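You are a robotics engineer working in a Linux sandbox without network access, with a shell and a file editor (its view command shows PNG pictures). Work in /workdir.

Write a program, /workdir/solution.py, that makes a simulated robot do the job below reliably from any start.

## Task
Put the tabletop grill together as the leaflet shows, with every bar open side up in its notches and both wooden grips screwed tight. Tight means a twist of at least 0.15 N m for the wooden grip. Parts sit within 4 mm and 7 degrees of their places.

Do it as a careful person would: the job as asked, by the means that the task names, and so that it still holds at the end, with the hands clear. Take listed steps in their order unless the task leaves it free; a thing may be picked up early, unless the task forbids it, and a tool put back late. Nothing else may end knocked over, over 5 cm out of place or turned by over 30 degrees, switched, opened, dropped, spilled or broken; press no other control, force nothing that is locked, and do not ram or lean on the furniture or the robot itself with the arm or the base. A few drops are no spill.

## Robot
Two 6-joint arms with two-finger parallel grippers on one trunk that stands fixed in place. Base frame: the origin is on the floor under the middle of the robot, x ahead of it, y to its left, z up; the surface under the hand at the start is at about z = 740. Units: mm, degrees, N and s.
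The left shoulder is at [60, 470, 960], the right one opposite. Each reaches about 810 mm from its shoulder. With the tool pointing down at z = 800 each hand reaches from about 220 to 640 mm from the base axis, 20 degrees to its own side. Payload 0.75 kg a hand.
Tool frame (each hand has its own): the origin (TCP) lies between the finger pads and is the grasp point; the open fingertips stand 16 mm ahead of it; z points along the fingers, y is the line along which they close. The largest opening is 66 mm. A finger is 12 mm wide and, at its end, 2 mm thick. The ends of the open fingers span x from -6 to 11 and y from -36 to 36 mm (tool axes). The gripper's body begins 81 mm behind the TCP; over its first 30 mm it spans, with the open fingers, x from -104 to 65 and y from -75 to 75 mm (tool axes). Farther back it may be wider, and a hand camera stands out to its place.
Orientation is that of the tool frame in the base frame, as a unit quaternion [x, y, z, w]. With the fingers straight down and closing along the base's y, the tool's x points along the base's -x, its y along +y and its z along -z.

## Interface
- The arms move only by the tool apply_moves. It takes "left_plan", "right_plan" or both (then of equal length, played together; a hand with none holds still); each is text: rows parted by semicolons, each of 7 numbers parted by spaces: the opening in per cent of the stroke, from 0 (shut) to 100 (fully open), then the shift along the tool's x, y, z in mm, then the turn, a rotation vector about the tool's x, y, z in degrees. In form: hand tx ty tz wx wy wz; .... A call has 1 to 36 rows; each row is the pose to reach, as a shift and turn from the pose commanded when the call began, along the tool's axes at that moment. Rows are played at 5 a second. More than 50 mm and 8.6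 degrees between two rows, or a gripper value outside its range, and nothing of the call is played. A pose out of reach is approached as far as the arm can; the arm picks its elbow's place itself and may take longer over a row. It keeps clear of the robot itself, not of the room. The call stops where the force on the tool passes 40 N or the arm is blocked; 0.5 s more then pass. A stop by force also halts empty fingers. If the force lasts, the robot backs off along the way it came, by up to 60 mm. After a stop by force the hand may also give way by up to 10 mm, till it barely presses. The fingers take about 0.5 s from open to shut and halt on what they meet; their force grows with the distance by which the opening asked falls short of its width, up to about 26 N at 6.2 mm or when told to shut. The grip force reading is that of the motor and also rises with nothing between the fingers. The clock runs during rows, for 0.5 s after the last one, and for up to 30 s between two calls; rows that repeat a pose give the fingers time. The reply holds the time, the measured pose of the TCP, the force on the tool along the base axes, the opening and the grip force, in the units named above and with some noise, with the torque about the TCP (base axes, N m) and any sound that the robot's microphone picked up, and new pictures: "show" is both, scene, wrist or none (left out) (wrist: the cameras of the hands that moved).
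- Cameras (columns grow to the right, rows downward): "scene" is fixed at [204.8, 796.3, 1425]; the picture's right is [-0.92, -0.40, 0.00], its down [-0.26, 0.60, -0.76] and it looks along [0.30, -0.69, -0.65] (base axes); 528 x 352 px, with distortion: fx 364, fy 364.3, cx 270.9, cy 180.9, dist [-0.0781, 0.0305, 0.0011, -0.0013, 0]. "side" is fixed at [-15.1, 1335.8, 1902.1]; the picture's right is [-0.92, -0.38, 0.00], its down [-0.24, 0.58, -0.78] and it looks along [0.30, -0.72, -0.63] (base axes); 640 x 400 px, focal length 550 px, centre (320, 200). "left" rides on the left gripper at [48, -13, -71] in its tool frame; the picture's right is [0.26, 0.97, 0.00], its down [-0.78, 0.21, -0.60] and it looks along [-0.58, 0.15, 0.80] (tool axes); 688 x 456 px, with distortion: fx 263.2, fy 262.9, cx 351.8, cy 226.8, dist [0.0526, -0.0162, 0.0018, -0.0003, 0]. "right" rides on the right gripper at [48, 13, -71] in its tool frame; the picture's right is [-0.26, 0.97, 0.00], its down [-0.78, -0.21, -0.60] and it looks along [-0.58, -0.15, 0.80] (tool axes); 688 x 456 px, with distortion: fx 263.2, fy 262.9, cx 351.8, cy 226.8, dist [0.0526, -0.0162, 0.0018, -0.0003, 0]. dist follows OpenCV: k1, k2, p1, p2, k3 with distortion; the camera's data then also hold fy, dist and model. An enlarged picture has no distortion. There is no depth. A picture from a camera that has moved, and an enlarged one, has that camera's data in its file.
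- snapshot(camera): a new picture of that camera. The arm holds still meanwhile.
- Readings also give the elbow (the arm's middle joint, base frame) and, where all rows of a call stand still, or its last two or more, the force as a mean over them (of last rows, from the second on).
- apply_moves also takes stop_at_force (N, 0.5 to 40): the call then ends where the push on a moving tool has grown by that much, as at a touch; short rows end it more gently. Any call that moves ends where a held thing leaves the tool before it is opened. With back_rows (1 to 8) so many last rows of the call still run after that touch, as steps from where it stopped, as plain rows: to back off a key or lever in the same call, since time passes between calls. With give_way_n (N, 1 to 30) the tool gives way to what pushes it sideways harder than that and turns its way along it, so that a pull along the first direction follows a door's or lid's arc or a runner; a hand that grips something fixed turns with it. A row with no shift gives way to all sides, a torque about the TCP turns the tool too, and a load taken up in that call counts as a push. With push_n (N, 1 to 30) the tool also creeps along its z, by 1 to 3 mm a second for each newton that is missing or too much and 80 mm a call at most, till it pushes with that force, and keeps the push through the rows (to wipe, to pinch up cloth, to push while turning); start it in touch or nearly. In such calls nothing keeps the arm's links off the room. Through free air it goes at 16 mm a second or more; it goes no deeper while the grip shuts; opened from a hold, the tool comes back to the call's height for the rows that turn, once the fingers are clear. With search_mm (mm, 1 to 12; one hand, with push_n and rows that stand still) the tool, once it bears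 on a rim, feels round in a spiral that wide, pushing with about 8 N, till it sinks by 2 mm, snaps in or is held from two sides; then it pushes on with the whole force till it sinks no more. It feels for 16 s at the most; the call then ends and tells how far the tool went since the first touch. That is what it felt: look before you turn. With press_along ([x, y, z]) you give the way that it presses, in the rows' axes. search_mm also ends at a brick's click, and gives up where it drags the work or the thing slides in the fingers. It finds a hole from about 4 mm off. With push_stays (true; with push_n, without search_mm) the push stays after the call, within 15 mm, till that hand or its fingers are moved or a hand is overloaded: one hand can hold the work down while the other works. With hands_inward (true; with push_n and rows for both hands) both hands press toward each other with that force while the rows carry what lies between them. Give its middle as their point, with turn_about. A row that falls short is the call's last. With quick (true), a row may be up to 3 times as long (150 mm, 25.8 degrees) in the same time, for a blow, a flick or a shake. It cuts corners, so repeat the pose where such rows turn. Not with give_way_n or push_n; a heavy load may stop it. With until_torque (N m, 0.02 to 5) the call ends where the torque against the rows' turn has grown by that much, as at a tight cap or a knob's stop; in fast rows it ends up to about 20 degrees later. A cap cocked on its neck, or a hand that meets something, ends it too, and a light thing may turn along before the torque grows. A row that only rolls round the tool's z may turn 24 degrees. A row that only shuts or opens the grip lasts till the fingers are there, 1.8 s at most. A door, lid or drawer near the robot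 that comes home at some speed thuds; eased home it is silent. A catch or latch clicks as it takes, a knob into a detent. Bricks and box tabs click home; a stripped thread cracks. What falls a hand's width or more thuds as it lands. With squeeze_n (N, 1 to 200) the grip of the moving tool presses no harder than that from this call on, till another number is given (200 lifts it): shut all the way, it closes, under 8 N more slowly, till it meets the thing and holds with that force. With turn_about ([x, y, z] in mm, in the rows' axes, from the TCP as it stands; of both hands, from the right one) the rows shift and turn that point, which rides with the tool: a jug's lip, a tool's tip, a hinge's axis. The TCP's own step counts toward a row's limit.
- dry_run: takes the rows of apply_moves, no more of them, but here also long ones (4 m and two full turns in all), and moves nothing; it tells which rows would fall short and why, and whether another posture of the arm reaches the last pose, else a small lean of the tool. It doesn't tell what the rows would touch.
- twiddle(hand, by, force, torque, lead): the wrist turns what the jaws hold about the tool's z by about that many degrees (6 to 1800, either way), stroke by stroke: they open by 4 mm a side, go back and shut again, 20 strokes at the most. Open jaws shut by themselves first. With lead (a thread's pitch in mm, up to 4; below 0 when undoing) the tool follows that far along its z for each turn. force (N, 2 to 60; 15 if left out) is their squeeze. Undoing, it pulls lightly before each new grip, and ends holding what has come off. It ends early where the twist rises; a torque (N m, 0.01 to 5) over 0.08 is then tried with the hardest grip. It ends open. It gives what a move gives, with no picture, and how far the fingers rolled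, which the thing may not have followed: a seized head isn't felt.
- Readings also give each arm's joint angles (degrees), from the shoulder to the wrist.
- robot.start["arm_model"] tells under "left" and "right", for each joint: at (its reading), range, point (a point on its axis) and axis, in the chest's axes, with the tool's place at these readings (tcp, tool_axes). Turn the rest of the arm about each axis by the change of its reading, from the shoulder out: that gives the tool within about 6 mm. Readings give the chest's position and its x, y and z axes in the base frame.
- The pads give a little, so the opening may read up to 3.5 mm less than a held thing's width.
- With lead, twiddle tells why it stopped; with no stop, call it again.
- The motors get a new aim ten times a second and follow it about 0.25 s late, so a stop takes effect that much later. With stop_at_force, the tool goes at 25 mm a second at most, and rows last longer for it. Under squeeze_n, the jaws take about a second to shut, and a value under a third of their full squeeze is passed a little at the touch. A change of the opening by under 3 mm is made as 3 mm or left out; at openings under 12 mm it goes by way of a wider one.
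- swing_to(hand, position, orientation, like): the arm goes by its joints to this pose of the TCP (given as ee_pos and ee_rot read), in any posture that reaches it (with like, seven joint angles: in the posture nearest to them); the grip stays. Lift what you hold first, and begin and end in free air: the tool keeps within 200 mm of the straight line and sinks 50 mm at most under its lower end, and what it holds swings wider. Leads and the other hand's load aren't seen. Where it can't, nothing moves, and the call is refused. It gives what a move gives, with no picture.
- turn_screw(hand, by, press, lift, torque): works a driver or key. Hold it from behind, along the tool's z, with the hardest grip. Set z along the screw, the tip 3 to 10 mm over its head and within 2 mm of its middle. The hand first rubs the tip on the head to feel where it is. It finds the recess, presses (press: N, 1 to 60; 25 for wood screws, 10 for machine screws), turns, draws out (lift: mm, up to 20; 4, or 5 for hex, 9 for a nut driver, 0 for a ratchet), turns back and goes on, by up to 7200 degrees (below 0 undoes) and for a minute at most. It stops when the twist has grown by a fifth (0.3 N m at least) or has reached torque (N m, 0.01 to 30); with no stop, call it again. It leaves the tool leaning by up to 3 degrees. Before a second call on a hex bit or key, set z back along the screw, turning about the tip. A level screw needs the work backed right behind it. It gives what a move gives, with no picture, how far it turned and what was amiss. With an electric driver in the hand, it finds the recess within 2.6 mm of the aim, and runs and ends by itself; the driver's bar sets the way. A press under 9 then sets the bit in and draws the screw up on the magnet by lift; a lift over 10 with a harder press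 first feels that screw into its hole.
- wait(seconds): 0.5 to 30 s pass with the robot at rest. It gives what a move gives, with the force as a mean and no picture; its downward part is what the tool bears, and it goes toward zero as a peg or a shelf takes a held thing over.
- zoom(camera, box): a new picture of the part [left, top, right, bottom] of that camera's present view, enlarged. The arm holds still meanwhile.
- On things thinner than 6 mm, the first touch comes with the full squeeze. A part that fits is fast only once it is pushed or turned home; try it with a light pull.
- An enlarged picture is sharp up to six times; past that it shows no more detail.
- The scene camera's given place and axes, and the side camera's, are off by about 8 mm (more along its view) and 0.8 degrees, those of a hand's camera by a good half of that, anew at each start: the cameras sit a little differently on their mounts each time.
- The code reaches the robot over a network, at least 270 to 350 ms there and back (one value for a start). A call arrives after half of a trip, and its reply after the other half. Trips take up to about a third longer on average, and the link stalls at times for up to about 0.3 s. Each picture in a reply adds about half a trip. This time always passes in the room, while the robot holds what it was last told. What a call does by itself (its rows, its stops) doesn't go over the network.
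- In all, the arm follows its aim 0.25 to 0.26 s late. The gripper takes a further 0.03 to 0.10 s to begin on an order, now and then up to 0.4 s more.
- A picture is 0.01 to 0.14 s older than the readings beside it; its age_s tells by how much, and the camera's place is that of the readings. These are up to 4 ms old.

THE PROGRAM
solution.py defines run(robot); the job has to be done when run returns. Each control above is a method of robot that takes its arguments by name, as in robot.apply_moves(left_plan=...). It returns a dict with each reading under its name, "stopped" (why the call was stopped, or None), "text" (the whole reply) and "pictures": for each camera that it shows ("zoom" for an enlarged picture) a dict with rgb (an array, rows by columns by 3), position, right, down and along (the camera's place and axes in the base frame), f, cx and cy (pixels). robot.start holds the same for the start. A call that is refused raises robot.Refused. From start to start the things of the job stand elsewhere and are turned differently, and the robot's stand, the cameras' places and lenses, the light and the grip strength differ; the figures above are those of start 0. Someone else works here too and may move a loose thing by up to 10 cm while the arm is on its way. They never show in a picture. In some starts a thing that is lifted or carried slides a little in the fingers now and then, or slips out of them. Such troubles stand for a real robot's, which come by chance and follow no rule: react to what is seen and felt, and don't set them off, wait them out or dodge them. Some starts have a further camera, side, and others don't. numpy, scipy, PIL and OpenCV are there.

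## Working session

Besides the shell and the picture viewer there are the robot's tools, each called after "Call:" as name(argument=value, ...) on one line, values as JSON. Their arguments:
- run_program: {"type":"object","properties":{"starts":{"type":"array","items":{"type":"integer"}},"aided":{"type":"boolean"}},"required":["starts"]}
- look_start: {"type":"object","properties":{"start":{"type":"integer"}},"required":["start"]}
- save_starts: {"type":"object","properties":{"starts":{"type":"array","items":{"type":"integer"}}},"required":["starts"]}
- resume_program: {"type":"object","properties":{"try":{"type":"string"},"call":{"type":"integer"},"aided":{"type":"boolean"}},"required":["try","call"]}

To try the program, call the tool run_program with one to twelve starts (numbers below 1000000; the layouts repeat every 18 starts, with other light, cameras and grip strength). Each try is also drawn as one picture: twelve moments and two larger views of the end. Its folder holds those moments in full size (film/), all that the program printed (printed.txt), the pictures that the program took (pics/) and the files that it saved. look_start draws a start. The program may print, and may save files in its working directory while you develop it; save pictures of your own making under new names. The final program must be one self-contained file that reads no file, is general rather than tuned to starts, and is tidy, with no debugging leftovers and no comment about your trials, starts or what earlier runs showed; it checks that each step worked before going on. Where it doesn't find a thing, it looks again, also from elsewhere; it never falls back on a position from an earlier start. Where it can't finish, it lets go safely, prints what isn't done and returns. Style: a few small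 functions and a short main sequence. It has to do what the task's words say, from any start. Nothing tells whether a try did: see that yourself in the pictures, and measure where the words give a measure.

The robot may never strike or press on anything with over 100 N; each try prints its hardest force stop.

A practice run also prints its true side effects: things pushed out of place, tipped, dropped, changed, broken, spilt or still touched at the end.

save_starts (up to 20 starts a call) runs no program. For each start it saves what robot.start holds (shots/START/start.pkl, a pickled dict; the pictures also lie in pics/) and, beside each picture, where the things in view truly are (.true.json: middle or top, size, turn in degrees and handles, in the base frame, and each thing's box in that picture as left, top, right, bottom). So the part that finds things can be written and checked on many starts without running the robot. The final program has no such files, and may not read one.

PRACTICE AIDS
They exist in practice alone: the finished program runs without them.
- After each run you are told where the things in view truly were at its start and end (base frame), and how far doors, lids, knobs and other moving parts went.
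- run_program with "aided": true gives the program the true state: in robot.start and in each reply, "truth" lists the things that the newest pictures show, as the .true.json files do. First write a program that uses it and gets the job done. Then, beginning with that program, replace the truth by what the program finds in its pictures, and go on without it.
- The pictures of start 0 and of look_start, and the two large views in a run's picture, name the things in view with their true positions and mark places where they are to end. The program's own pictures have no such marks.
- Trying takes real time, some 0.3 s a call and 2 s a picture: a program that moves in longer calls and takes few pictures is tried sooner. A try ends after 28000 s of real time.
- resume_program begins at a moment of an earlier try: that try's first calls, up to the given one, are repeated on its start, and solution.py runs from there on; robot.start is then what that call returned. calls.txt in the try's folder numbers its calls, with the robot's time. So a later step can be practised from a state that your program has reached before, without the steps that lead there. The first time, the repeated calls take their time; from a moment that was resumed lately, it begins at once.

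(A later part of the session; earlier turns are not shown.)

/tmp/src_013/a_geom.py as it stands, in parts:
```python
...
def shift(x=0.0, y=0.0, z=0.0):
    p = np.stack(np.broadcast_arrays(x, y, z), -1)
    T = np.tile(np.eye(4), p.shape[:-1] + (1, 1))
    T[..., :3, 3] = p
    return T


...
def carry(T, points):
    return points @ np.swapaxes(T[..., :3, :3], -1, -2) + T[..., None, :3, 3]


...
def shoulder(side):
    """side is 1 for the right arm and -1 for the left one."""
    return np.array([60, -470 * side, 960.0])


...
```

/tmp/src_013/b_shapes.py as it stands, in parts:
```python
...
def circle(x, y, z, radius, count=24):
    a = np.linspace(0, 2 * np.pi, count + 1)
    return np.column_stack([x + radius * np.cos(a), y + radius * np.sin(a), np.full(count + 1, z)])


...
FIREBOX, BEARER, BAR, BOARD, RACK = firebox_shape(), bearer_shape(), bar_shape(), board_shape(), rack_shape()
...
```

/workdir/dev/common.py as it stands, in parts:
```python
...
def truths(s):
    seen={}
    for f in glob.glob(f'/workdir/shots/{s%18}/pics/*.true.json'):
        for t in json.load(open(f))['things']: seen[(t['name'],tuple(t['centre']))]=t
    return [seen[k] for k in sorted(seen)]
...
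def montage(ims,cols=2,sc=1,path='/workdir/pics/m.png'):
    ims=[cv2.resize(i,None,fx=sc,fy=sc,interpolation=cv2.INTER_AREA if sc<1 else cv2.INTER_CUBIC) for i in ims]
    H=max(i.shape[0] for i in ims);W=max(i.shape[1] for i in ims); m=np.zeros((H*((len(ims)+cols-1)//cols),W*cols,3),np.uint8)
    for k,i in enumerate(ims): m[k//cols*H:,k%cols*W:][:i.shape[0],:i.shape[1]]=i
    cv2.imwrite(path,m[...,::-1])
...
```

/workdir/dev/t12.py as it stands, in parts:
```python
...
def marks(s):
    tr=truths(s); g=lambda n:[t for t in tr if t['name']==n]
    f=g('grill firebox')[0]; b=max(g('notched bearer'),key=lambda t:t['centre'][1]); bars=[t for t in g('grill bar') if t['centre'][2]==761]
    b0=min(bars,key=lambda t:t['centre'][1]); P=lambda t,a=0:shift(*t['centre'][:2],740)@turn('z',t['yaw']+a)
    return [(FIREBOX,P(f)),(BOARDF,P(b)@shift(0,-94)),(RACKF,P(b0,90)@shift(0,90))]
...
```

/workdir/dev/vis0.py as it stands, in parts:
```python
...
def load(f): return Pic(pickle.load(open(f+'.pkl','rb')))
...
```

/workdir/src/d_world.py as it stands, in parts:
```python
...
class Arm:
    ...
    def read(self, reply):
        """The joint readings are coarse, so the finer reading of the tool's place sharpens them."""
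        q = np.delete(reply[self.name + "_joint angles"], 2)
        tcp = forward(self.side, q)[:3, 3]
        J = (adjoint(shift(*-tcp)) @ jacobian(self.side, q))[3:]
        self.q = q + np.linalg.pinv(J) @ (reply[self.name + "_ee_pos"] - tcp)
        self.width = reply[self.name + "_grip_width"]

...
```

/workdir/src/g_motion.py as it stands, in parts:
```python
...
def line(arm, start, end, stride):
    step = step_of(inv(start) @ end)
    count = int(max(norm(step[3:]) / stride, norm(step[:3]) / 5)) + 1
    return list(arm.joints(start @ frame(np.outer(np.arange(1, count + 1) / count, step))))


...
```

```bash
cd /workdir; cat src/i_plan.py src/j_skills.py src/z_main.py; cat dev/hooks.py dev/x2.py
```

```text
# ---------------------------------------------------------------- planning grasps

RELAY_COST = 9
Step = collections.namedtuple("Step", "cost arm grasp target")


def as_grasped(kind, pose):
    """The pose that grasps go by: a round part's spin is free, and the fingers roll a bar up from its side."""
    lean = np.degrees(np.arctan2(pose[2, 1], pose[2, 2]))
    if kind.spins is ALL_ROUND and pose[2, 2] < 0.95:
        return pose @ turn("z", np.degrees(np.arctan2(pose[2, 1], pose[2, 0])))
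    if kind is GRILL_BAR and 46 < abs(lean) < 110:
        wall = shift(0, 7.35 * np.sign(lean), 13.5)
        return pose @ wall @ turn("x", 46 * np.sign(lean) - lean) @ inv(wall)
    return pose


def tool_costs(arm, tools, opening, relief):
    """How awkward each tool pose is; infinite where it is out of reach or the hand has no room."""
    costs = np.full(tools.shape[:-2], np.inf)
    able = tools[..., 2, 2] < -0.6
    room = np.minimum(joint_room(arm.joints(tools[able])), joint_room(arm.joints(shift(z=30) @ tools[able])) + 3)
    costs[able] = np.where(room > 0, 8 / (abs(room) + 2) + 6 * (1 + tools[able][:, 2, 2]) + 6 * tools[able][:, 2, 1] ** 2, np.inf)
    places = np.argwhere(costs < np.inf)
    for some in np.array_split(places, 1 + len(places) // 500):
        hands = carry(tools[tuple(some.T)], hand_points(opening))
        costs[tuple(some.T)] += np.where(relief.room(hands, 1) < 1.5, np.inf, (relief.room(hands, 3) < 1.5) * 2.0 + (relief.room(hands, 8) < 3))
    return costs


def best_tools(arm, kind, poses, grasp, relief):
    """For each pose of a part, the least awkward tool pose for a grasp, and its cost."""
    tools = poses[:, None] @ kind.spins @ grasp.tool
    costs = tool_costs(arm, tools, grasp.opening, relief)
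    costs += abs(arm.joints(tools)[..., 5]) / 300
    return tools[np.arange(len(poses)), costs.argmin(1)], costs.min(1)


def table_outline(world):
    """The table is known to be there between the boards."""
    return ConvexHull(np.concatenate([carry(board.pose, board.shape.corners) for board in world.known() if not board.kind.grasps])[:, :2]).equations


def relay_places(world, thing, relief):
    """Free places where a part can be set down to be taken anew."""
    kind, places = thing.kind, [s for s in free_seats(world, thing.kind) if thing.kind in (GRILL_BAR, NOTCHED_BEARER)]
    if kind.spins is ALL_ROUND or kind is COAL_PAN or kind is GREASE_GUTTER:
        count = 3000
        x, y, yaw = (RANDOM.uniform(*ends, count) for ends in ((250, 650), (-520, 520), (0, 360)))
        stances = kind.stances[RANDOM.integers(2, size=count) * (kind.spins is ALL_ROUND)]
        poses = lowered(relief, kind.shape, shift(x, y) @ turn("z", yaw) @ stances)
        points, outline = carry(poses, kind.shape.skin[::1 + len(kind.shape.skin) // 60]), table_outline(world)
        floor = points[..., 2].min(1)
        points[..., 2] = floor[:, None]
        level = (relief.room(points, 10) > -1) & (relief.room(points.reshape(-1, 1, 3)).reshape(count, -1).max(1) < 1)
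        inside = (points[..., :2] @ outline[:, :2].T + outline[:, 2]).max((1, 2)) < -10
        places += list(poses[level & inside & (floor < TABLE + 20)][:150])
    return np.array(places).reshape(-1, 4, 4)


def route(world, thing, goal):
    """The first step of the cheapest way to bring a part to its goal, with up to two relays."""
    kind, relief = thing.kind, obstacles(world, thing)
    ways = [(arm, grasp) for arm in world.arms for grasp in kind.grasps]
    if thing.holder:
        ways.append((thing.holder, thing.grasp._replace(tool=inv(thing.pose))))

    def costs_at(poses):
        return np.array([best_tools(arm, kind, poses, grasp, relief)[1] for arm, grasp in ways])

    own = np.array([grasp.cost for _, grasp in ways])
    at_goal = costs_at(goal[None])[:, 0]
    if kind is WOODEN_GRIP:
        at_goal += [0 if grasp.tool[2, 2] < -0.99 else np.inf for _, grasp in ways]
    if thing.holder:
        begin = np.r_[np.full(len(ways) - 1, np.inf), 0]
    else:
        begin = costs_at(as_grasped(kind, thing.pose)[None])[:, 0] + own
    onward, targets = at_goal, np.array([goal] * len(ways))
    places = relay_places(world, thing, relief) if (begin + at_goal).min() > RELAY_COST + 3 else []
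    if len(places):
        at_places = costs_at(places)
        for _ in range(2):
            by_relay = at_places + (at_places + (own + onward)[:, None]).min(0) + RELAY_COST
            onward = np.minimum(at_goal, by_relay.min(1))
        targets[onward < at_goal] = places[by_relay.argmin(1)][onward < at_goal]
    best = (begin + onward).argmin()
    return Step((begin + onward)[best], *ways[best], targets[best])


# ---------------------------------------------------------------- picking and placing

HOVER = shift(z=-75)
FINGERTIPS = block((-25, 25), (-15, 15), [16])
SPIRAL = np.concatenate([circle(0, 0, 0, radius, count)[1:, :2] for radius, count in ((0, 1), (1.5, 6), (3, 9))])


def recheck(world, thing, view):
    """Makes sure of a part in a view; where it is not as expected, searches round there."""
    if thing not in observe(world, view):
        place = thing.pose
        thing.pose = None
        area = (*place[:2, 3], 130)
        if not hunt(world, thing, [(place, ANYHOW, view)] + trials_in(world, [view], thing.kind, area), [view]):
            find(world, [thing], [area])
        return False
    return True


def pick(world, thing, arm, grasp):
    def aim():
        tools, costs = best_tools(arm, thing.kind, as_grasped(thing.kind, thing.pose)[None], grasp, obstacles(world, thing))
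        if costs[0] == np.inf:
            raise Trouble("no room for the grasp")
        return tools[0]

    arm.opening = OPEN
    world.loosen(thing, (0.3, 0.3, 1, 1.5, 1.5, 0.3))
    for _ in range(4):
        travel(world, arm, arm.joints(aim() @ HOVER))
        if not recheck(world, thing, take_picture(world, arm)):
            raise Trouble("the part was not where it had been")
        tool = aim()
        gap = step_of(inv(arm.tool()) @ tool @ HOVER)
        if norm(gap[:3]) < 8 and norm(gap[3:]) < 15:
            break
    arm.opening, depth = grasp.opening, grasp_depth(thing, tool) + 4
    follow(world, arm, line(arm, arm.tool(), tool @ shift(z=-depth), 12))
    settle(world, arm, tool @ shift(z=-depth), FINGERTIPS, 1.2)
    for left in (0.6 * depth, 0.25 * depth, 0):
        nudge(world, arm, tool @ shift(z=-left), FINGERTIPS)
    settle(world, arm, tool, FINGERTIPS, 1.2)
    set_opening(world, arm, 0, squeeze_n=15 if thing.kind is GREASE_CUP else 200)
    if not -4 < arm.width - grasp.width < 2.5 or arm.width < 0.3 * grasp.width:
        missed = arm.width
        let_go(world, arm, grasp.opening)
        world.loosen(thing, ANYHOW)
        raise Trouble(f"the fingers shut to {missed} mm")
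    held = inv(arm.tool()) @ tool @ inv(grasp.tool)
    centred = frame(step_of(held @ grasp.tool) * (0, 1, 0, 1, 0, 1)) @ inv(grasp.tool)
    thing.holder, thing.grasp, arm.held = arm, grasp, thing
    world.put(thing, centred, (0.7, 1, 0.7, 1, 0.4, 1))


def grasp_depth(thing, tool):
    """How far the fingertips reach down past the part's top."""
    own = carry(inv(tool) @ thing.pose, thing.shape.skin)
    return 16 - own[norm(own[:, :2], axis=1) < 25, 2].min()


def let_go(world, arm, opening):
    """Opens the fingers and draws them back."""
    thing, arm.held = arm.held, None
    if thing:
        pose, thing.holder = thing.where(), None
        world.put(thing, pose, (2, 2, 1.5, 2, 2, 2))
    set_opening(world, arm, opening)
    start = arm.tool()
    follow(world, arm, line(arm, start, start @ shift(z=-30), 6))
    arm.opening = OPEN
    follow(world, arm, line(arm, arm.tool(), start @ HOVER, 15))


def outline(thing):
    """Points on a part and round it."""
    points = carry(thing.where(), thing.shape.skin[::1 + len(thing.shape.skin) // 40])
    return points, np.concatenate([points + d for d in block((-30, 30), (-30, 30), [-15])])


def watch(world, thing):
    """Measures how a part sits in the fingers, by the hand's own camera and by the other's."""
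    arm, other = thing.holder, world.other(thing.holder)
    world.loosen(thing, (0.3, 4, 0.3, 3, 0.1, 3))
    observe(world, take_picture(world, arm))
    points, around = outline(thing)
    unlike = [unit(thing.where()[:3, 0] * sign) for sign in (1, -1)] if thing.kind.spins is BOTH_WAYS else []
    for _ in range(2):
        q = viewpoint(world, other, points, (220, 480), (25, 60), unlike, thing)
        if q is None:
            break
        travel(world, other, q)
        view = take_picture(world, other, around)
        if thing in observe(world, view):
            return
        unlike.append(sight(view, points.mean(0)))


def insert(world, thing, place, slack):
    """Lowers a held part until it bears; where it is then over slack too high, feels round for the way in."""
    arm, tool, offsets, excess = thing.holder, place @ inv(thing.pose), list(SPIRAL), 0
    span = max(25, 0.7 * thing.shape.high[0])
    marks = carry(thing.pose, block((-span, span), (-25, 25), [0]))

    def height():
        return (thing.where() - place)[2, 3]

    settle(world, arm, shift(z=height()) @ tool, marks, 0.8)
    while height() > -8:
        before, down = height(), 4.5 * (excess < 6)
        if not down and (before < slack or len(offsets) == 1):
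            break
        offsets = offsets[not down:]
        nudge(world, arm, shift(*offsets[0], before - down) @ tool, marks)
        excess = max(0, excess + down - (before - height()))
    return height() < slack


def put_down(world, thing, target):
    arm, kind, relief = thing.holder, thing.kind, obstacles(world)
    tools, _ = best_tools(arm, kind, target[None], thing.grasp._replace(tool=inv(thing.pose)), relief)
    place = inv(world.box.pose) @ tools[0] @ thing.pose
    above = shift(z=8 - relief.room(carry(target, kind.shape.skin), 5))
    travel(world, arm, arm.joints(above @ tools[0]))
    watch(world, thing)
    insert(world, thing, world.box.pose @ place, 2)
    let_go(world, arm, thing.grasp.opening)
    views = [take_picture(world, arm), take_picture(world, world.other(arm), outline(thing)[1])]
    released, thing.pose = thing.pose, None
    for view in views:
        observe(world, view)
    if not hunt(world, thing, [(world.box.pose @ place, SEATED, views[1]), (released, ANYHOW, views[1])], views):
        find(world, [thing], [(*released[:2, 3], 130)])


def install(world, kind, seat):
    """Brings one part of a kind to a seat in the grill; True once it is seen to sit there."""
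    for _ in range(4):
        things = [thing for thing in world.known() if thing.kind is kind]
        if any(is_at(thing, world.box.pose @ seat, 2.5) for thing in things):
            return True
        loose = [thing for thing in things if not thing.done]
        try:
            step, thing = min(((route(world, thing, world.box.pose @ seat), thing) for thing in loose[:1]), key=lambda pair: pair[0].cost)
            if step.cost == np.inf:
                raise Trouble("out of reach")
            pick(world, thing, step.arm, step.grasp)
            put_down(world, thing, route(world, thing, world.box.pose @ seat).target)
            thing.done = is_at(thing, world.box.pose @ seat, 2.5)
        except Trouble as trouble:
            print("trouble", trouble)
    return False


def run(robot):
    arms = [Arm(name, robot.start) for name in ("left", "right")]
    kinds = [BOX, PARTS_BOARD, BAR_RACK] + [kind for kind in LEAFLET_ORDER for _ in kind.seats]
    world = World(robot, arms, [Thing(kind) for kind in kinds])
    survey(world)
    for kind in LEAFLET_ORDER[:5]:
        for seat in kind.seats:
            print(kind.name, install(world, kind, seat))


# ======== development hooks
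import pickle, time, traceback, os
np.set_printoptions(precision=2, suppress=True, linewidth=200)
LOG = open("log.txt", "w"); MOVES = []; STATE = {"n": 0, "t": 0, "pic": 0, "world": None, "cpu": time.process_time()}
def log(*a):
    print(f"[{STATE['n']:4d} {STATE['t']:5.0f}]", *a, file=LOG, flush=True)
def nm(t): return t.kind.name.split()[-1] + str(STATE["world"].things.index(t))
def rel(t):
    w = STATE["world"]
    if t.pose is None: return "lost"
    P = t.where(); c = carry(P, t.shape.middle[None])[0]
    s = f"c={c.round(1)} yaw={heading(P):.1f} tilt={np.degrees(np.arccos(min(1, P[2, 2]))):.1f}"
    if len(t.kind.seats) and w.box.pose is not None:
        st = step_of(inv(w.box.pose @ t.kind.seats[:, None] @ t.kind.spins).reshape(-1, 4, 4) @ P); k = (norm(st[:, 3:], axis=1) + norm(st[:, :3], axis=1) * .1).argmin()
        if norm(st[k, 3:]) < 60: s += f" seat{k // len(t.kind.spins)} {st[k]}"
    return s
class Spy:
    def __init__(self, robot): self.robot = robot; self.start = robot.start; self.Refused = robot.Refused
    def __getattr__(self, name):
        f = getattr(self.robot, name)
        def call(**k):
            r = f(**k); STATE["n"] += 1; STATE["t"] = r.get("time", STATE["t"]); STATE["last"] = r
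            if r.get("stopped"): log("STOPPED", name, r["stopped"])
            extra = [l for l in r["text"].splitlines() if l.strip() and not l.startswith(("time", "left_", "right_", "chest", "left joints", "right joints"))]
            if extra and name not in ("snapshot", "zoom"): log("  text", name, extra)
            if "truth" in r and r["truth"]: STATE["truth"] = r["truth"]
            return r
        return call
def wrap(name, before=None, after=None):
    f = globals()[name]
    def g(*a, **k):
        c = before(*a, **k) if before else None
        r = f(*a, **k)
        if after: after(r, c, *a, **k)
        return r
    globals()[name] = g
def draw(world, view, tag):
    pic = view.picture; im = np.ascontiguousarray((255 * (pic.rgb / 255.) ** (1 / 1.4)).astype(np.uint8))
    for t in world.known():
        M = world.relative(view, t)[0]
        for u in pic.project(carry(M, t.shape.points[visible(pic, t.shape, M, world.screens(view, t))])):
            cv2.circle(im, tuple(int(v) for v in np.round(u * 16)), 10, (0, 255, 255) if t.kind.grasps else (0, 255, 0), -1, cv2.LINE_AA, 4)
    cv2.putText(im, f"{view_id(view)} {view.arm.name} {tag}", (4, im.shape[0] - 8), 0, .6, (255, 255, 0), 2)
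    cv2.imwrite(f"v{view_id(view):04d}.jpg", im[..., ::-1], [cv2.IMWRITE_JPEG_QUALITY, 88])
def view_id(view): return view.picture.__dict__.setdefault("n", STATE["n"])
wrap("take_picture", after=lambda r, c, *a, **k: view_id(r))
_fit = World.fit; FITS = {}
def fit_(self, view, thing, spread):
    f = _fit(self, view, thing, spread)
    if f: FITS[thing] = (f, step_of(inv(self.relative(view, thing)[0] @ shift(*thing.shape.middle)) @ f.pose @ shift(*thing.shape.middle)))
    return f
World.fit = fit_
def observed(r, c, world, view, *a):
    log("  see", view_id(view), view.arm.name, f"f{view.picture.focal[0]:.0f}", " ".join(f"{nm(t)}{'' if t in r else '!'}:{f.count}/{f.quality:.2f}/{norm(g[3:]):.1f}" for t, (f, g) in FITS.items() if f.count > 25))
    for t in world.known():
        if t.holder: log("    held", nm(t), step_of(t.pose @ t.grasp.tool), rel(t), "sd", np.sqrt(world.doubt[t.slot, t.slot].diagonal()))
    draw(world, view, "")
wrap("observe", lambda *a: FITS.clear(), observed)
wrap("hunt", after=lambda r, c, w, t, trials, views: (len(trials) and log("  hunt", nm(t), len(trials), rel(t)), r and t.kind.grasps and draw(w, views[-1], "hunt")))
def nudged(r, c, w, arm, tool, marks):
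    e = carry(arm.tool(), marks) - carry(tool, marks); d = arm.tool()[:3, 3] - c
    log("    nudge", arm.name, "moved", d, "err", e.mean(0), f"max {norm(e[:, :2], axis=1).max():.1f} elbow {arm.q[2]:.0f} F", STATE["last"][arm.name + "_ft_force"])
wrap("nudge", lambda w, arm, *a: arm.tool()[:3, 3], nudged)
wrap("insert", lambda w, t, *a: log("insert", nm(t), rel(t)), lambda r, c, w, t, place, *a: log("inserted", r, nm(t), step_of(inv(place) @ t.where())))
def followed(r, c, w, arm, path, **k):
    MOVES.append((arm.name, c[0], np.array(path), arm.sense.copy(), arm.aim.copy(), arm.q.copy(), bool(arm.held), k.get("onward", False)))
    if k.get("onward"): return
    e = step_of(inv(arm.tool(path[-1])) @ arm.tool()); log("    move", arm.name, len(path), "err", arm.tool(path[-1])[:3, :3] @ e[3:], f"{norm(e[:3]):.2f}", "dq", arm.q - path[-1], "F", STATE["last"][arm.name + "_ft_force"], "w", arm.width)
wrap("follow", lambda w, arm, path, **k: (arm.q.copy(), arm.sense.copy(), arm.aim.copy()), followed)
wrap("route", after=lambda r, c, w, t, goal: log("route", nm(t), f"{r.cost:.1f}", r.arm.name, step_of(turn("y", 180) @ r.grasp.tool @ shift(4, 0, 16)).round(0), "goal" if np.allclose(r.target, goal) else ("relay", r.target[:3, 3].round(), r.target[2, 2].round(1))))
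wrap("pick", lambda w, t, *a: log("pick", nm(t), rel(t)), lambda r, c, w, t, arm, *a: log("picked w", arm.width, step_of(t.pose @ t.grasp.tool)))
wrap("put_down", lambda w, t, *a: log("put_down", nm(t)), lambda r, c, w, t, *a: log("put", nm(t), rel(t)))
wrap("let_go", lambda w, arm, *a: arm.held and log("let_go", rel(arm.held)))
wrap("survey", lambda w: STATE.update(world=w), lambda r, c, w: ([log("FOUND", nm(t), rel(t)) for t in w.things], [log(a.name, a.errors) for a in w.arms]))
_trouble = Trouble.__init__
def trouble_(self, *a): _trouble(self, *a); log("TROUBLE", *a)
Trouble.__init__ = trouble_
_run = run
def run(robot):
    try: _run(Spy(robot))
    except Exception: log(traceback.format_exc()); raise
    finally:
        pickle.dump(MOVES, open("moves.pkl", "wb")); w = STATE["world"]
        for t in w.things: log("END", nm(t), rel(t))
        for a in w.arms: log(a.name, "trim", *a.trim)
        log("cpu", time.process_time() - STATE["cpu"])

def run(robot):
    robot = Spy(robot); arms = [Arm(name, robot.start) for name in ("left", "right")]
    kinds = [BOX, PARTS_BOARD, BAR_RACK] + [kind for kind in LEAFLET_ORDER for _ in kind.seats]
    world = World(robot, arms, [Thing(kind) for kind in kinds])
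    survey(world)
    thing = world.things[-1] if world.things[-1].pose[2, 2] > .9 else world.things[-2]
    seat = min(WOODEN_GRIP.seats, key=lambda s: (world.box.pose @ s)[1, 3])
    step = route(world, thing, world.box.pose @ seat); arm = step.arm
    pick(world, thing, arm, step.grasp)
    target = world.box.pose @ seat; relief = obstacles(world)
    tools, _ = best_tools(arm, thing.kind, target[None], thing.grasp._replace(tool=inv(thing.pose)), relief)
    place = inv(world.box.pose) @ tools[0] @ thing.pose
    travel(world, arm, arm.joints(shift(z=21) @ tools[0])); watch(world, thing)
    log("MARK hover")
    insert(world, thing, world.box.pose @ place, 11.5)
    log("MARK in", rel(thing))
    def look():
        observe(world, take_picture(world, world.other(arm), carry(world.box.pose @ seat, block((-30, 30), (-30, 30), (0, 70)))))
    look()
    def st(tag):
        r = STATE["last"]; c = inv(world.box.pose @ seat) @ arm.tool()
        log(tag, f"roll {arm.q[5]:.1f} tcp", c[:3, 3], "w", arm.width, "T", r[arm.name + "_torque"], "F", r[arm.name + "_ft_force"], "g", r[arm.name + "_grasp_force"])
    def roll(to, rate, **o):
        n = int(abs(to * arm.side - arm.aim[5]) / rate) + 1
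        return command(world, arm, list(np.linspace(arm.aim, np.r_[arm.aim[:5], to * arm.side], n + 1)[1:]), **o)
    def centre(z):
        tool = world.box.pose @ seat @ shift(z=z) @ turn("y", 180); tool = tool @ turn("z", heading(inv(tool) @ arm.tool()))
        settle(world, arm, tool, FINGERTIPS, 0.7)
    squeeze = {0: 200, 1: 15, 2: 10}[int(os.getcwd().split("start")[-1]) % 3] if "start" in os.getcwd() else 200
    log("squeeze", squeeze, os.getcwd()); total = 0; grasp = thing.grasp
    for k in range(10):
        q5 = arm.q[5]; stopped = roll(155, 15, until_torque=0.12); total += abs(arm.q[5] - q5); st(f"turned {total:.0f}")
        if stopped: break
        if thing.holder: pose = thing.where(); thing.holder = arm.held = None; world.put(thing, pose, (1, 1, 1, 1, 1, 1))
        set_opening(world, arm, 35); st("open")
        roll(-155, 22); world.loosen(thing, (.1, .1, .1, .1, .1, 1.5)); world.loosen(world.box, (0, 0, .3, .7, .7, 0)); look(); log("height", rel(thing))
        centre((inv(world.box.pose @ seat) @ thing.pose)[2, 3] + 54); st("centred")
        set_opening(world, arm, 0, squeeze_n=squeeze); st("shut")
    look(); log("height", rel(thing))
    set_opening(world, arm, 35); roll(0, 22); centre(55); set_opening(world, arm, 0, squeeze_n=squeeze); st("shut")
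    for k in range(25): roll(arm.aim[5] * arm.side + (1.5 if k < 12 else 5), 5); st("step")
    for k in range(2): roll(arm.aim[5] * arm.side - 1.5, 5); st("back")
    let_go(world, arm, 35); look(); log("height", rel(thing))
```

View /workdir/start0/pics/000_side.png

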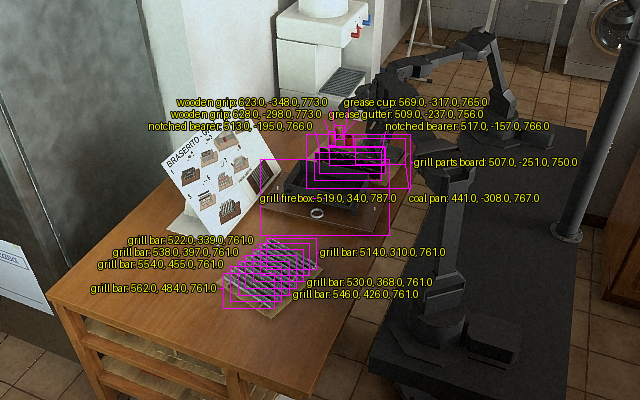

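```bash
cd /workdir; cat dev/common.py dev/plot.py dev/t22.py summ.py dev/mont.py; ls shots runs; cat shots/0/pics/000_side.true.json | head -60
```

```text
import pickle,glob,json,sys,time,os
def load_src(names): exec(compile(''.join(open(glob.glob(f'/workdir/src/{n}_*.py')[0]).read() for n in names),'src','exec'),globals())
def dsurvey(s):
    f=glob.glob(f'/workdir/runs/*_start{s}/survey.pkl')[0]; L=pickle.load(open(f,'rb'))
    for e in L: e[1]['rgb']=cv2.imdecode(e[1]['rgb'],1)
    return L
def truths(s):
    seen={}
    for f in glob.glob(f'/workdir/shots/{s%18}/pics/*.true.json'):
        for t in json.load(open(f))['things']: seen[(t['name'],tuple(t['centre']))]=t
    return [seen[k] for k in sorted(seen)]
def campose(p):
    T=shift(*p['position']); T[:3,:3]=Rotation.from_matrix(np.column_stack([p['right'],p['down'],p['along']])).as_matrix(); return T
def overlay(pic,items,gain=1.5,text=''):
    im=np.ascontiguousarray((255*(pic.rgb/255.)**(1/gain)).astype(np.uint8))
    for k,(sh,M,scr) in enumerate(items):
        for u in pic.project(carry(M,sh.points[visible(pic,sh,M,scr)])): cv2.circle(im,tuple(np.round(u*16).astype(int)),12,[(0,255,0),(0,255,255),(255,0,255)][k%3],-1,cv2.LINE_AA,4)
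    cv2.putText(im,text,(4,im.shape[0]-8),0,.6,(255,255,0),2)
    return im
def montage(ims,cols=2,sc=1,path='/workdir/pics/m.png'):
    ims=[cv2.resize(i,None,fx=sc,fy=sc,interpolation=cv2.INTER_AREA if sc<1 else cv2.INTER_CUBIC) for i in ims]
    H=max(i.shape[0] for i in ims);W=max(i.shape[1] for i in ims); m=np.zeros((H*((len(ims)+cols-1)//cols),W*cols,3),np.uint8)
    for k,i in enumerate(ims): m[k//cols*H:,k%cols*W:][:i.shape[0],:i.shape[1]]=i
    cv2.imwrite(path,m[...,::-1])
STARTS=[0,1,2,3,4,5,6,7,8,9,10,13,14,15,16,17]
if os.path.exists('/workdir/pics/m.png'): os.remove('/workdir/pics/m.png')
import numpy as np, cv2
def plot(series,path,cols=3,W=420,H=260):
    """series: list of (title,[(x,y,style)...])"""
    rows=(len(series)+cols-1)//cols; im=np.full((rows*H,cols*W,3),255,np.uint8)
    C=[(200,0,0),(0,0,220),(0,150,0),(0,140,200),(150,0,150),(80,80,80)]
    for k,(t,ls) in enumerate(series):
        ox,oy=(k%cols)*W,(k//cols)*H
        X=np.concatenate([np.asarray(l[0],float) for l in ls]);Y=np.concatenate([np.asarray(l[1],float) for l in ls])
        x0,x1,y0,y1=X.min(),X.max()+1e-9,Y.min(),Y.max()+1e-9
        f=lambda x,y:(int(ox+45+(x-x0)/(x1-x0)*(W-60)),int(oy+H-25-(y-y0)/(y1-y0)*(H-50)))
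        cv2.rectangle(im,f(x0,y0),f(x1,y1),(180,180,180))
        if y0<0<y1: cv2.line(im,f(x0,0),f(x1,0),(200,200,200))
        for j,l in enumerate(ls):
            P=[f(a,b) for a,b in zip(l[0],l[1])]
            for p in P: cv2.circle(im,p,2,C[j%6],-1)
            if len(l)<3: 
                for a,b in zip(P,P[1:]): cv2.line(im,a,b,C[j%6],1,cv2.LINE_AA)
        for s,p in((t,(ox+50,oy+15)),('%.3g'%y1,(ox,oy+30)),('%.3g'%y0,(ox,oy+H-25)),('%.3g'%x0,(ox+40,oy+H-10)),('%.3g'%x1,(ox+W-50,oy+H-10))): cv2.putText(im,s,p,0,0.4,(0,0,0),1,cv2.LINE_AA)
    cv2.imwrite(path,im)
# offline: board hunts with uncalibrated arms
exec(open("t15.py").read().split("\nif __name__")[0]); load_src('efghij')
_c=confirm; EV=[]
def confirm(w,t,*a):
    e=_c(w,t,*a)
    if e>0 and not t.kind.grasps: EV.append((t.kind.name[0]+t.kind.name[-1],round(e),*t.pose[:2,3].round().astype(int)))
    return e
for s in STARTS[int(sys.argv[1])::2]:
    L=dsurvey(s); st=pickle.load(open(f'../shots/{s}/start.pkl','rb')); arms=[Arm(h,st) for h in('left','right')]
    for a in arms: a.q=HOME.copy()
    kinds = [BOX, PARTS_BOARD, BAR_RACK] + [kind for kind in LEAFLET_ORDER for _ in kind.seats]
    w=World(None,arms,[Thing(k) for k in kinds]); V=[]; M=[marks(s)[i] for i in (0,1,2)]; t0=time.time(); o=[]
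    for a in arms:
        ps=[e[1] for e in L if e[0]==a.name]; vs=[View(Picture(p),a,inverse(a.side,shift(*-a.bias)@a.given_tool(p)),66) for p in [ps[i] for i in(0,4,2,5)]]; V+=vs; o.append(w.learn_mount(a,[v.picture for v in vs]))
    find_boards(w,V)
    o+=[None if b.pose is None else step_of(inv(m[1])@b.pose)[2:5].round(0) for b,m in zip(w.things[:3],M)]
    t1=time.time()
    for thing in w.things[3:]:
        hunt(w, thing, [(seat, SEATED, V[0]) for seat in free_seats(w, thing.kind)[len(thing.kind.seats):]], V)
    print(s,*o,collections.Counter(t.kind.name for t in w.known()[3:]).most_common(),round(t1-t0),round(time.time()-t1),flush=True)
import json,glob,pickle,sys
import numpy as np
for s in map(int,sys.argv[1:]):
    seen={}
    for f in glob.glob(f'shots/{s}/pics/*.true.json'):
        for t in json.load(open(f))['things']:
            seen[(t['name'],tuple(t['centre']))]=t
    st=pickle.load(open(f'shots/{s}/start.pkl','rb'))
    o=[]
    bars=[t for t in seen.values() if t['name']=='grill bar']
    for k in sorted(seen):
        t=seen[k]
        if t['name'] in('grill bar','grill bar board','grill parts board'): continue
        o.append(f"{t['name'].split()[-1][:4]}({t['centre'][0]:.0f},{t['centre'][1]:.0f},{t['yaw']:.0f}{'T%d'%t['tilt'] if t['tilt'] else ''})")
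    y=np.median([b['yaw'] for b in bars]); c=np.median([b['centre'] for b in bars],axis=0)
    odd=[(b['centre'],b['yaw'],b['tilt']) for b in bars if abs(b['yaw']-y)>1 or b['tilt']]
    print(s,len(st['pictures']),' '.join(o),'bars',len(bars),c,y,odd)
import sys
from PIL import Image
a=sys.argv[1:]; cols=int(a[0]); sc=float(a[1]); rot=False
if a[2]=='r': rot=True; a=a[1:]
ims=[Image.open(f).convert('RGB') for f in a[2:]]
W=int(max(i.size[0] for i in ims)*sc); H=int(max(i.size[1] for i in ims)*sc)
m=Image.new('RGB',(W*cols,H*((len(ims)+cols-1)//cols)))
for k,i in enumerate(ims):
    if rot: i=i.rotate(180)
    m.paste(i.resize((int(i.size[0]*sc),int(i.size[1]*sc)),Image.LANCZOS),((k%cols)*W,(k//cols)*H))
m.save('/workdir/pics/m.png')
runs:
002_start0
003_start0
004_start0
005_start12
006_start0
007_start11
008_start11
008_start12
009_start11
010_start0
010_start1
010_start2
010_start3
010_start4
010_start5
010_start6
010_start7
010_start8
011_start10
011_start13
011_start14
011_start15
011_start16
011_start17
011_start9
012_start15
012_start16
012_start9
013_start11
014_start11
015_start11
015_start29
016_start1
016_start11
016_start9
017_start1
017_start11
017_start9

shots:
0
1
10
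11
12
13
14
15
16
17
2
3
4
5
6
7
8
9
{"time_s": 0.0, "things": [{"name": "grill firebox", "centre": [519.0, 34.0, 787.0], "size": [380.0, 205.0, 95.0], "yaw": -177.0, "tilt": 0, "foot_top_z": [740.0, 835.0], "box": [260, 159, 389, 235]}, {"name": "grill bar", "centre": [562.0, 484.0, 761.0], "size": [16.0, 176.0, 21.0], "yaw": -105.0, "tilt": 0, "foot_top_z": [751.0, 772.0], "box": [223, 273, 274, 308]}, {"name": "grill bar", "centre": [554.0, 455.0, 761.0], "size": [16.0, 176.0, 21.0], "yaw": -105.0, "tilt": 0, "foot_top_z": [751.0, 772.0], "box": [230, 266, 281, 301]}, {"name": "grill bar", "centre": [546.0, 426.0, 761.0], "size": [16.0, 176.0, 21.0], "yaw": -105.0, "tilt": 0, "foot_top_z": [751.0, 772.0], "box": [238, 261, 289, 295]}, {"name": "grill bar", "centre": [538.0, 397.0, 761.0], "size": [16.0, 176.0, 21.0], "yaw": -105.0, "tilt": 0, "foot_top_z": [751.0, 772.0], "box": [245, 255, 296, 288]}, {"name": "grill bar", "centre": [530.0, 368.0, 761.0], "size": [16.0, 176.0, 21.0], "yaw": -105.0, "tilt": 0, "foot_top_z": [751.0, 772.0], "box": [253, 249, 303, 281]}, {"name": "grill bar", "centre": [522.0, 339.0, 761.0], "size": [16.0, 176.0, 21.0], "yaw": -105.0, "tilt": 0, "foot_top_z": [751.0, 772.0], "box": [260, 243, 309, 275]}, {"name": "grill bar", "centre": [514.0, 310.0, 761.0], "size": [16.0, 176.0, 21.0], "yaw": -105.0, "tilt": 0, "foot_top_z": [751.0, 772.0], "box": [266, 238, 316, 269]}, {"name": "notched bearer", "centre": [517.0, -157.0, 766.0], "size": [260.0, 4.0, 37.0], "yaw": -6.0, "tilt": 0, "foot_top_z": [748.0, 785.0], "box": [314, 152, 381, 180]}, {"name": "notched bearer", "centre": [513.0, -195.0, 766.0], "size": [260.0, 4.0, 37.0], "yaw": -6.0, "tilt": 0, "foot_top_z": [748.0, 785.0], "box": [319, 147, 385, 173]}, {"name": "grease gutter", "centre":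 [509.0, -237.0, 756.0], "size": [210.0, 22.0, 17.0], "yaw": -6.0, "tilt": 0, "foot_top_z": [748.0, 765.0], "box": [329, 146, 384, 165]}, {"name": "coal pan", "centre": [441.0, -308.0, 767.0], "size": [170.0, 75.0, 38.0], "yaw": -6.0, "tilt": 0, "foot_top_z": [748.0, 786.0], "box": [355, 138, 405, 164]}, {"name": "grease cup", "centre": [569.0, -317.0, 765.0], "size": [34.0, 34.0, 34.0], "yaw": -96.0, "tilt": 0, "foot_top_z": [748.0, 782.0], "box": [344, 134, 353, 147]}, {"name": "wooden grip", "centre": [628.0, -298.0, 773.0], "size": [28.0, 28.0, 50.0], "yaw": -96.0, "tilt": 0, "foot_top_z": [748.0, 798.0], "box": [328, 131, 335, 145]}, {"name": "wooden grip", "centre": [623.0, -348.0, 773.0], "size": [28.0, 28.0, 50.0], "yaw": -96.0, "tilt": 0, "foot_top_z": [748.0, 798.0], "box": [334, 125, 342, 139]}, {"name": "grill parts board", "centre": [507.0, -251.0, 750.0], "size": [225.0, 320.0, 20.0], "yaw": -96.0, "tilt": 0, "foot_top_z": [740.0, 760.0], "box": [306, 134, 410, 188]}]}
```

```bash
cd /workdir/dev; sed -n 1,25p t15.py; cat t25.py | head -40; python3 ../summ.py 3 9 15 16
```

```text
# colours and match quality at the true poses
exec(open('t12.py').read().split("if __name__")[0].replace("'abc'","'abcd'"))
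K=collections.namedtuple('K','name shape')
SH={'coal pan':PAN,'grease cup':CUP,'grease gutter':GUTTER,'notched bearer':BEARER,'grill bar':BAR,'wooden grip':GRIP}
def truepose(t):
    sh=SH[t['name']]; R=turn('z',t['yaw']+(90 if sh is BAR else 0))
    if sh is GRIP and t['tilt']: R=R@turn('y',t['tilt'])
    if sh is BAR: return shift(*t['centre'])@R@shift(z=-6.5)
    return shift(*t['centre'])@R@shift(*-sh.middle)
def build(s):
    L=dsurvey(s); st=pickle.load(open(f'../shots/{s}/start.pkl','rb')); arms=[Arm(h,st) for h in('left','right')]
    for a in arms: a.q=np.array([10,-20,100,0,90,0.])
    M=marks(s); lm=[Thing(K(n,m[0])) for n,m in zip(('firebox','board','rack'),M)]; tr=[t for t in truths(s) if t['name'] in SH]; parts=[Thing(K(t['name'],SH[t['name']])) for t in tr]
    w=World(None,arms,lm+parts); V=[]
    for t,m in zip(lm,M): w.put(t,m[1],(.02,.02,.7,1,1,.2))
    for a in arms:
        ps=[e[1] for e in L if e[0]==a.name]; w.learn_mount(a,[Picture(p) for p in ps]); vs=[View(Picture(p),a,inverse(a.side,shift(*-a.bias)@a.given_tool(p)),66) for p in ps]; V+=vs
        for i in(0,4,5,6,7,1,2,3):
            for t in lm:
                f=w.fit(vs[i],t,(.05,.05,.05,.3,.3,.3))
                if f and f.count>100 and f.quality>.58: w.learn(vs[i],t,f)
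    lm[1].shape=BOARD; lm[2].shape=RACK
    for p,t in zip(parts,tr): w.put(p,truepose(t),(1,1,1,1,1,1))
    return w,V,lm,parts,tr
if __name__=='__main__':
# joint friction model from moves.pkl
exec(open("/workdir/dev/common.py").read()); load_src('a')
exec(open('/workdir/dev/plot.py').read()); S=[]
np.set_printoptions(precision=2,suppress=True,linewidth=200)
PLAY = np.array([0.12, 1.0, 0.3, 0.2, 0.2, 0.15])
M=pickle.load(open(sys.argv[1]+'/moves.pkl','rb'))
for r,name in enumerate(('left','right')):
    side=1 if name=='right' else -1; D=[]
    for n,q0,path,sag,aim0,q1,held,F in M:
        if n!=name: continue
        at,lead,d,run=q0,aim0+sag-q0,np.zeros(6),np.zeros(6)
        for q in path:
            mv=abs(q-at)>.03; nd=np.where(mv,np.sign(q-at),d); run=np.where(nd==d,run,0)+abs(q-at)*mv; d=nd
            lead,at=np.where(mv,PLAY*np.sign(q-at),lead),np.where(mv,q,at)
        L=links(side,q1); 
        com=[(L[1]@shift(25,0,180))[:3,3],(L[2]@shift(0,0,150))[:3,3],(L[5]@shift(0,0,-120))[:3,3]]; m=[.8,.8,1.]
        g=np.zeros(6)
        for j,k in enumerate((2,1,1,2,1,2)):
            for i,(c,mm) in enumerate(zip(com,m)):
                if j<=(1,2,5)[i]: g[j]+=np.cross(c-L[j][:3,3],[0,0,-mm*.00981])@L[j][:3,k]*(side if k==2 else 1)
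        D.append([at-sag+lead-q1,d,run,g,q1-q0,np.full(6,len(path))])
    D=np.array(D)
    for j in range(6):
        u,d,run,g,moved,n=D[:,:,j].T
        x=g if j in(1,2,4) else np.arange(len(g))
        ks=[(d==1)&(run>1),(d==-1)&(run>1),(d==1)&(run<=1)&(abs(moved)>.05),(d==-1)&(run<=1)&(abs(moved)>.05)]
        S.append((f'{name} {j}',[(x[k],u[k],1) for k in ks]))
plot(S,'/workdir/pics/m.png',cols=3,W=480,H=290)Traceback (most recent call last):
  File "/workdir/dev/../summ.py", line 8, in <module>
    st=pickle.load(open(f'shots/{s}/start.pkl','rb'))
                   ~~~~^^^^^^^^^^^^^^^^^^^^^^^^^^^^^
FileNotFoundError: [Errno 2] No such file or directory: 'shots/3/start.pkl'
```

```bash
cd /workdir/dev; cat t12.py | head -16; cd ..; python3 summ.py 3 9 15 16; python3 - <<'E'
import json,glob,collections
for s in range(18):
    n=collections.Counter()
    seen={}
    for f in glob.glob(f'/workdir/shots/{s}/pics/*.true.json'):
        for t in json.load(open(f))['things']: seen[(t['name'],tuple(t['centre']))]=t
    print(s,[(t['name'],t['centre'],t['yaw']) for t in seen.values() if t['name'] not in('grill bar','notched bearer','grease gutter','coal pan','grease cup','wooden grip','grill firebox')])
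E
```

```text
# fits of the landmarks, started from the truth; saves them for the error model
exec(open('common.py').read()); load_src('abc'); np.set_printoptions(precision=2,suppress=True,linewidth=170)
FING=finger_shape(); GR=Shape(gripper_solids(66)[:2])
def put(sh,T): return [carry(T,s) for s in sh.solids]
RACKF=Shape(RACK.solids+sum([put(BAR,shift(0,30*k,14.5)) for k in range(-3,4)],[]),spacing=5)
BOARDF=Shape(BOARD.solids+put(BEARER,shift(0,56,8))+put(BEARER,shift(0,94,8)))
def marks(s):
    tr=truths(s); g=lambda n:[t for t in tr if t['name']==n]
    f=g('grill firebox')[0]; b=max(g('notched bearer'),key=lambda t:t['centre'][1]); bars=[t for t in g('grill bar') if t['centre'][2]==761]
    b0=min(bars,key=lambda t:t['centre'][1]); P=lambda t,a=0:shift(*t['centre'][:2],740)@turn('z',t['yaw']+a)
    return [(FIREBOX,P(f)),(BOARDF,P(b)@shift(0,-94)),(RACKF,P(b0,90)@shift(0,90))]
if __name__=='__main__':
  out={}
  for s in STARTS:
    L=dsurvey(s); st=pickle.load(open(f'../shots/{s}/start.pkl','rb')); M=marks(s); ims=[]; t0=time.time()
    for h,side in(('left',-1),('right',1)):
3 4 pan(463,-353,139) cup(604,-310,-92) gutt(539,-234,-2) fire(616,85,-90) bear(540,-192,-2) bear(542,-154,-2) grip(661,-337,-92) grip(724,-276,169T90) bars 7 [513. 424. 761.] -97.0 [([500.0, 546.0, 755.0], 69.0, 6)]
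9 4 pan(330,-413,-2) cup(458,-413,-92) gutt(392,-337,-2) fire(415,-10,-90) bear(394,-295,-2) bear(395,-257,-2) grip(514,-440,-92) grip(516,-390,-92) bars 7 [460. 315. 761.] -87.0 [([499.0, 453.0, 746.0], -78.0, 62)]
15 4 pan(360,-444,177) cup(518,-408,-87) gutt(447,-337,3) fire(465,-10,-90) bear(443,-257,3) bear(445,-295,3) grip(574,-380,-87) grip(576,-475,172T97) bars 7 [448. 337. 761.] -99.0 [([555.0, 444.0, 752.0], 91.0, 2)]
16 4 pan(301,-395,-16) cup(469,-373,127) gutt(400,-281,0) fire(422,34,-88) bear(400,-239,0) bear(400,-201,0) grip(511,-527,81T90) grip(525,-330,-90) bars 7 [425. 378. 761.] -96.0 []
0 [('grill parts board', [507.0, -251.0, 750.0], -96.0)]
1 [('grill parts board', [400.0, -395.0, 750.0], -90.0)]
2 [('grill parts board', [450.0, -295.0, 750.0], -90.0)]
3 [('grill bar board', [516.0, 424.0, 751.0], -97.0)]
4 [('grill parts board', [400.0, -295.0, 750.0], -90.0)]
5 [('grill parts board', [406.0, -200.0, 750.0], -91.0)]
6 [('grill parts board', [407.0, -352.0, 750.0], -92.0)]
7 [('grill parts board', [400.0, -245.0, 750.0], -90.0)]
8 [('grill bar board', [426.0, 428.0, 751.0], -98.0)]
9 [('grill bar board', [458.0, 315.0, 751.0], -87.0)]
10 [('grill bar board', [596.0, 421.0, 751.0], -96.0)]
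11 [('grill bar board', [340.0, 378.0, 751.0], -79.0)]
12 [('grill parts board', [400.0, -245.0, 750.0], -90.0)]
13 [('grill parts board', [375.0, -400.0, 750.0], -87.0)]
14 [('grill parts board', [466.0, -388.0, 750.0], -94.0)]
15 [('grill parts board', [447.0, -351.0, 750.0], -87.0)]
16 [('grill parts board', [400.0, -295.0, 750.0], -90.0)]
17 [('grill parts board', [456.0, -195.0, 750.0], -93.0)]
```

```bash
cd /workdir/dev; cat > lay.py <<'E'
exec(open('t12.py').read().split("if __name__")[0])
def top(s, extra=(), sc=.42):
    W,H=int(1240*sc),int(760*sc); im=np.full((H,W,3),255,np.uint8)
    f=lambda p:np.stack([(620-p[...,1])*sc,(860-p[...,0])*sc],-1).round().astype(np.int32)
    M=marks(s)
    for side in(1,-1):
        for r,c in((580,(0,160,0)),(597,(190,190,190))): cv2.circle(im,tuple(int(v) for v in f(shoulder(side))),int(r*sc),c,1,cv2.LINE_AA)
    def rect(T,x,y,c): cv2.polylines(im,[f(carry(T,np.array([[-x,-y,0],[x,-y,0],[x,y,0],[-x,y,0.]])))],True,c,1,cv2.LINE_AA)
    def box(T,c):
        rect(T,190,102.5,c); rect(T@shift(0,17.5),122,72,c)
        for p in carry(T,np.array([[168,0,0],[-168,0,0],[0,-78.5,0]])): cv2.circle(im,tuple(int(v) for v in f(p)),3,c,-1)
    box(M[0][1],(0,0,0)); rect(M[1][1],160,112.5,(200,0,0)); rect(M[2][1],105,112.5,(0,0,200))
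    for T,c in extra: box(T,c)
    for t in truths(s):
        if t['name'] in('wooden grip','grease cup','coal pan') or t['name']=='grill bar' and t['centre'][2]!=761: cv2.circle(im,tuple(int(v) for v in f(np.array(t['centre']))),4,(230,150,0) if t['name']=='wooden grip' else (120,120,120),-1)
    x=carry(M[0][1],FIREBOX.corners)[:,0].max()+70; y=M[0][1][1,3]; cv2.line(im,tuple(int(v) for v in f(np.array([x,y-210]))),tuple(int(v) for v in f(np.array([x,y+210]))),(200,0,200),2)
    cv2.line(im,tuple(int(v) for v in f(np.array([200,620]))),tuple(int(v) for v in f(np.array([200,-620]))),(200,200,200),1)
    cv2.putText(im,str(s),(5,22),0,.8,(0,0,0),2); cv2.rectangle(im,(0,0),(W-1,H-1),(0,0,0)); return im
if __name__=='__main__': montage([top(s) for s in(0,3,4,6,7,8,10,12,14,17,2,15)],3)
E
python3 lay.py
```

```text
(no output)
```

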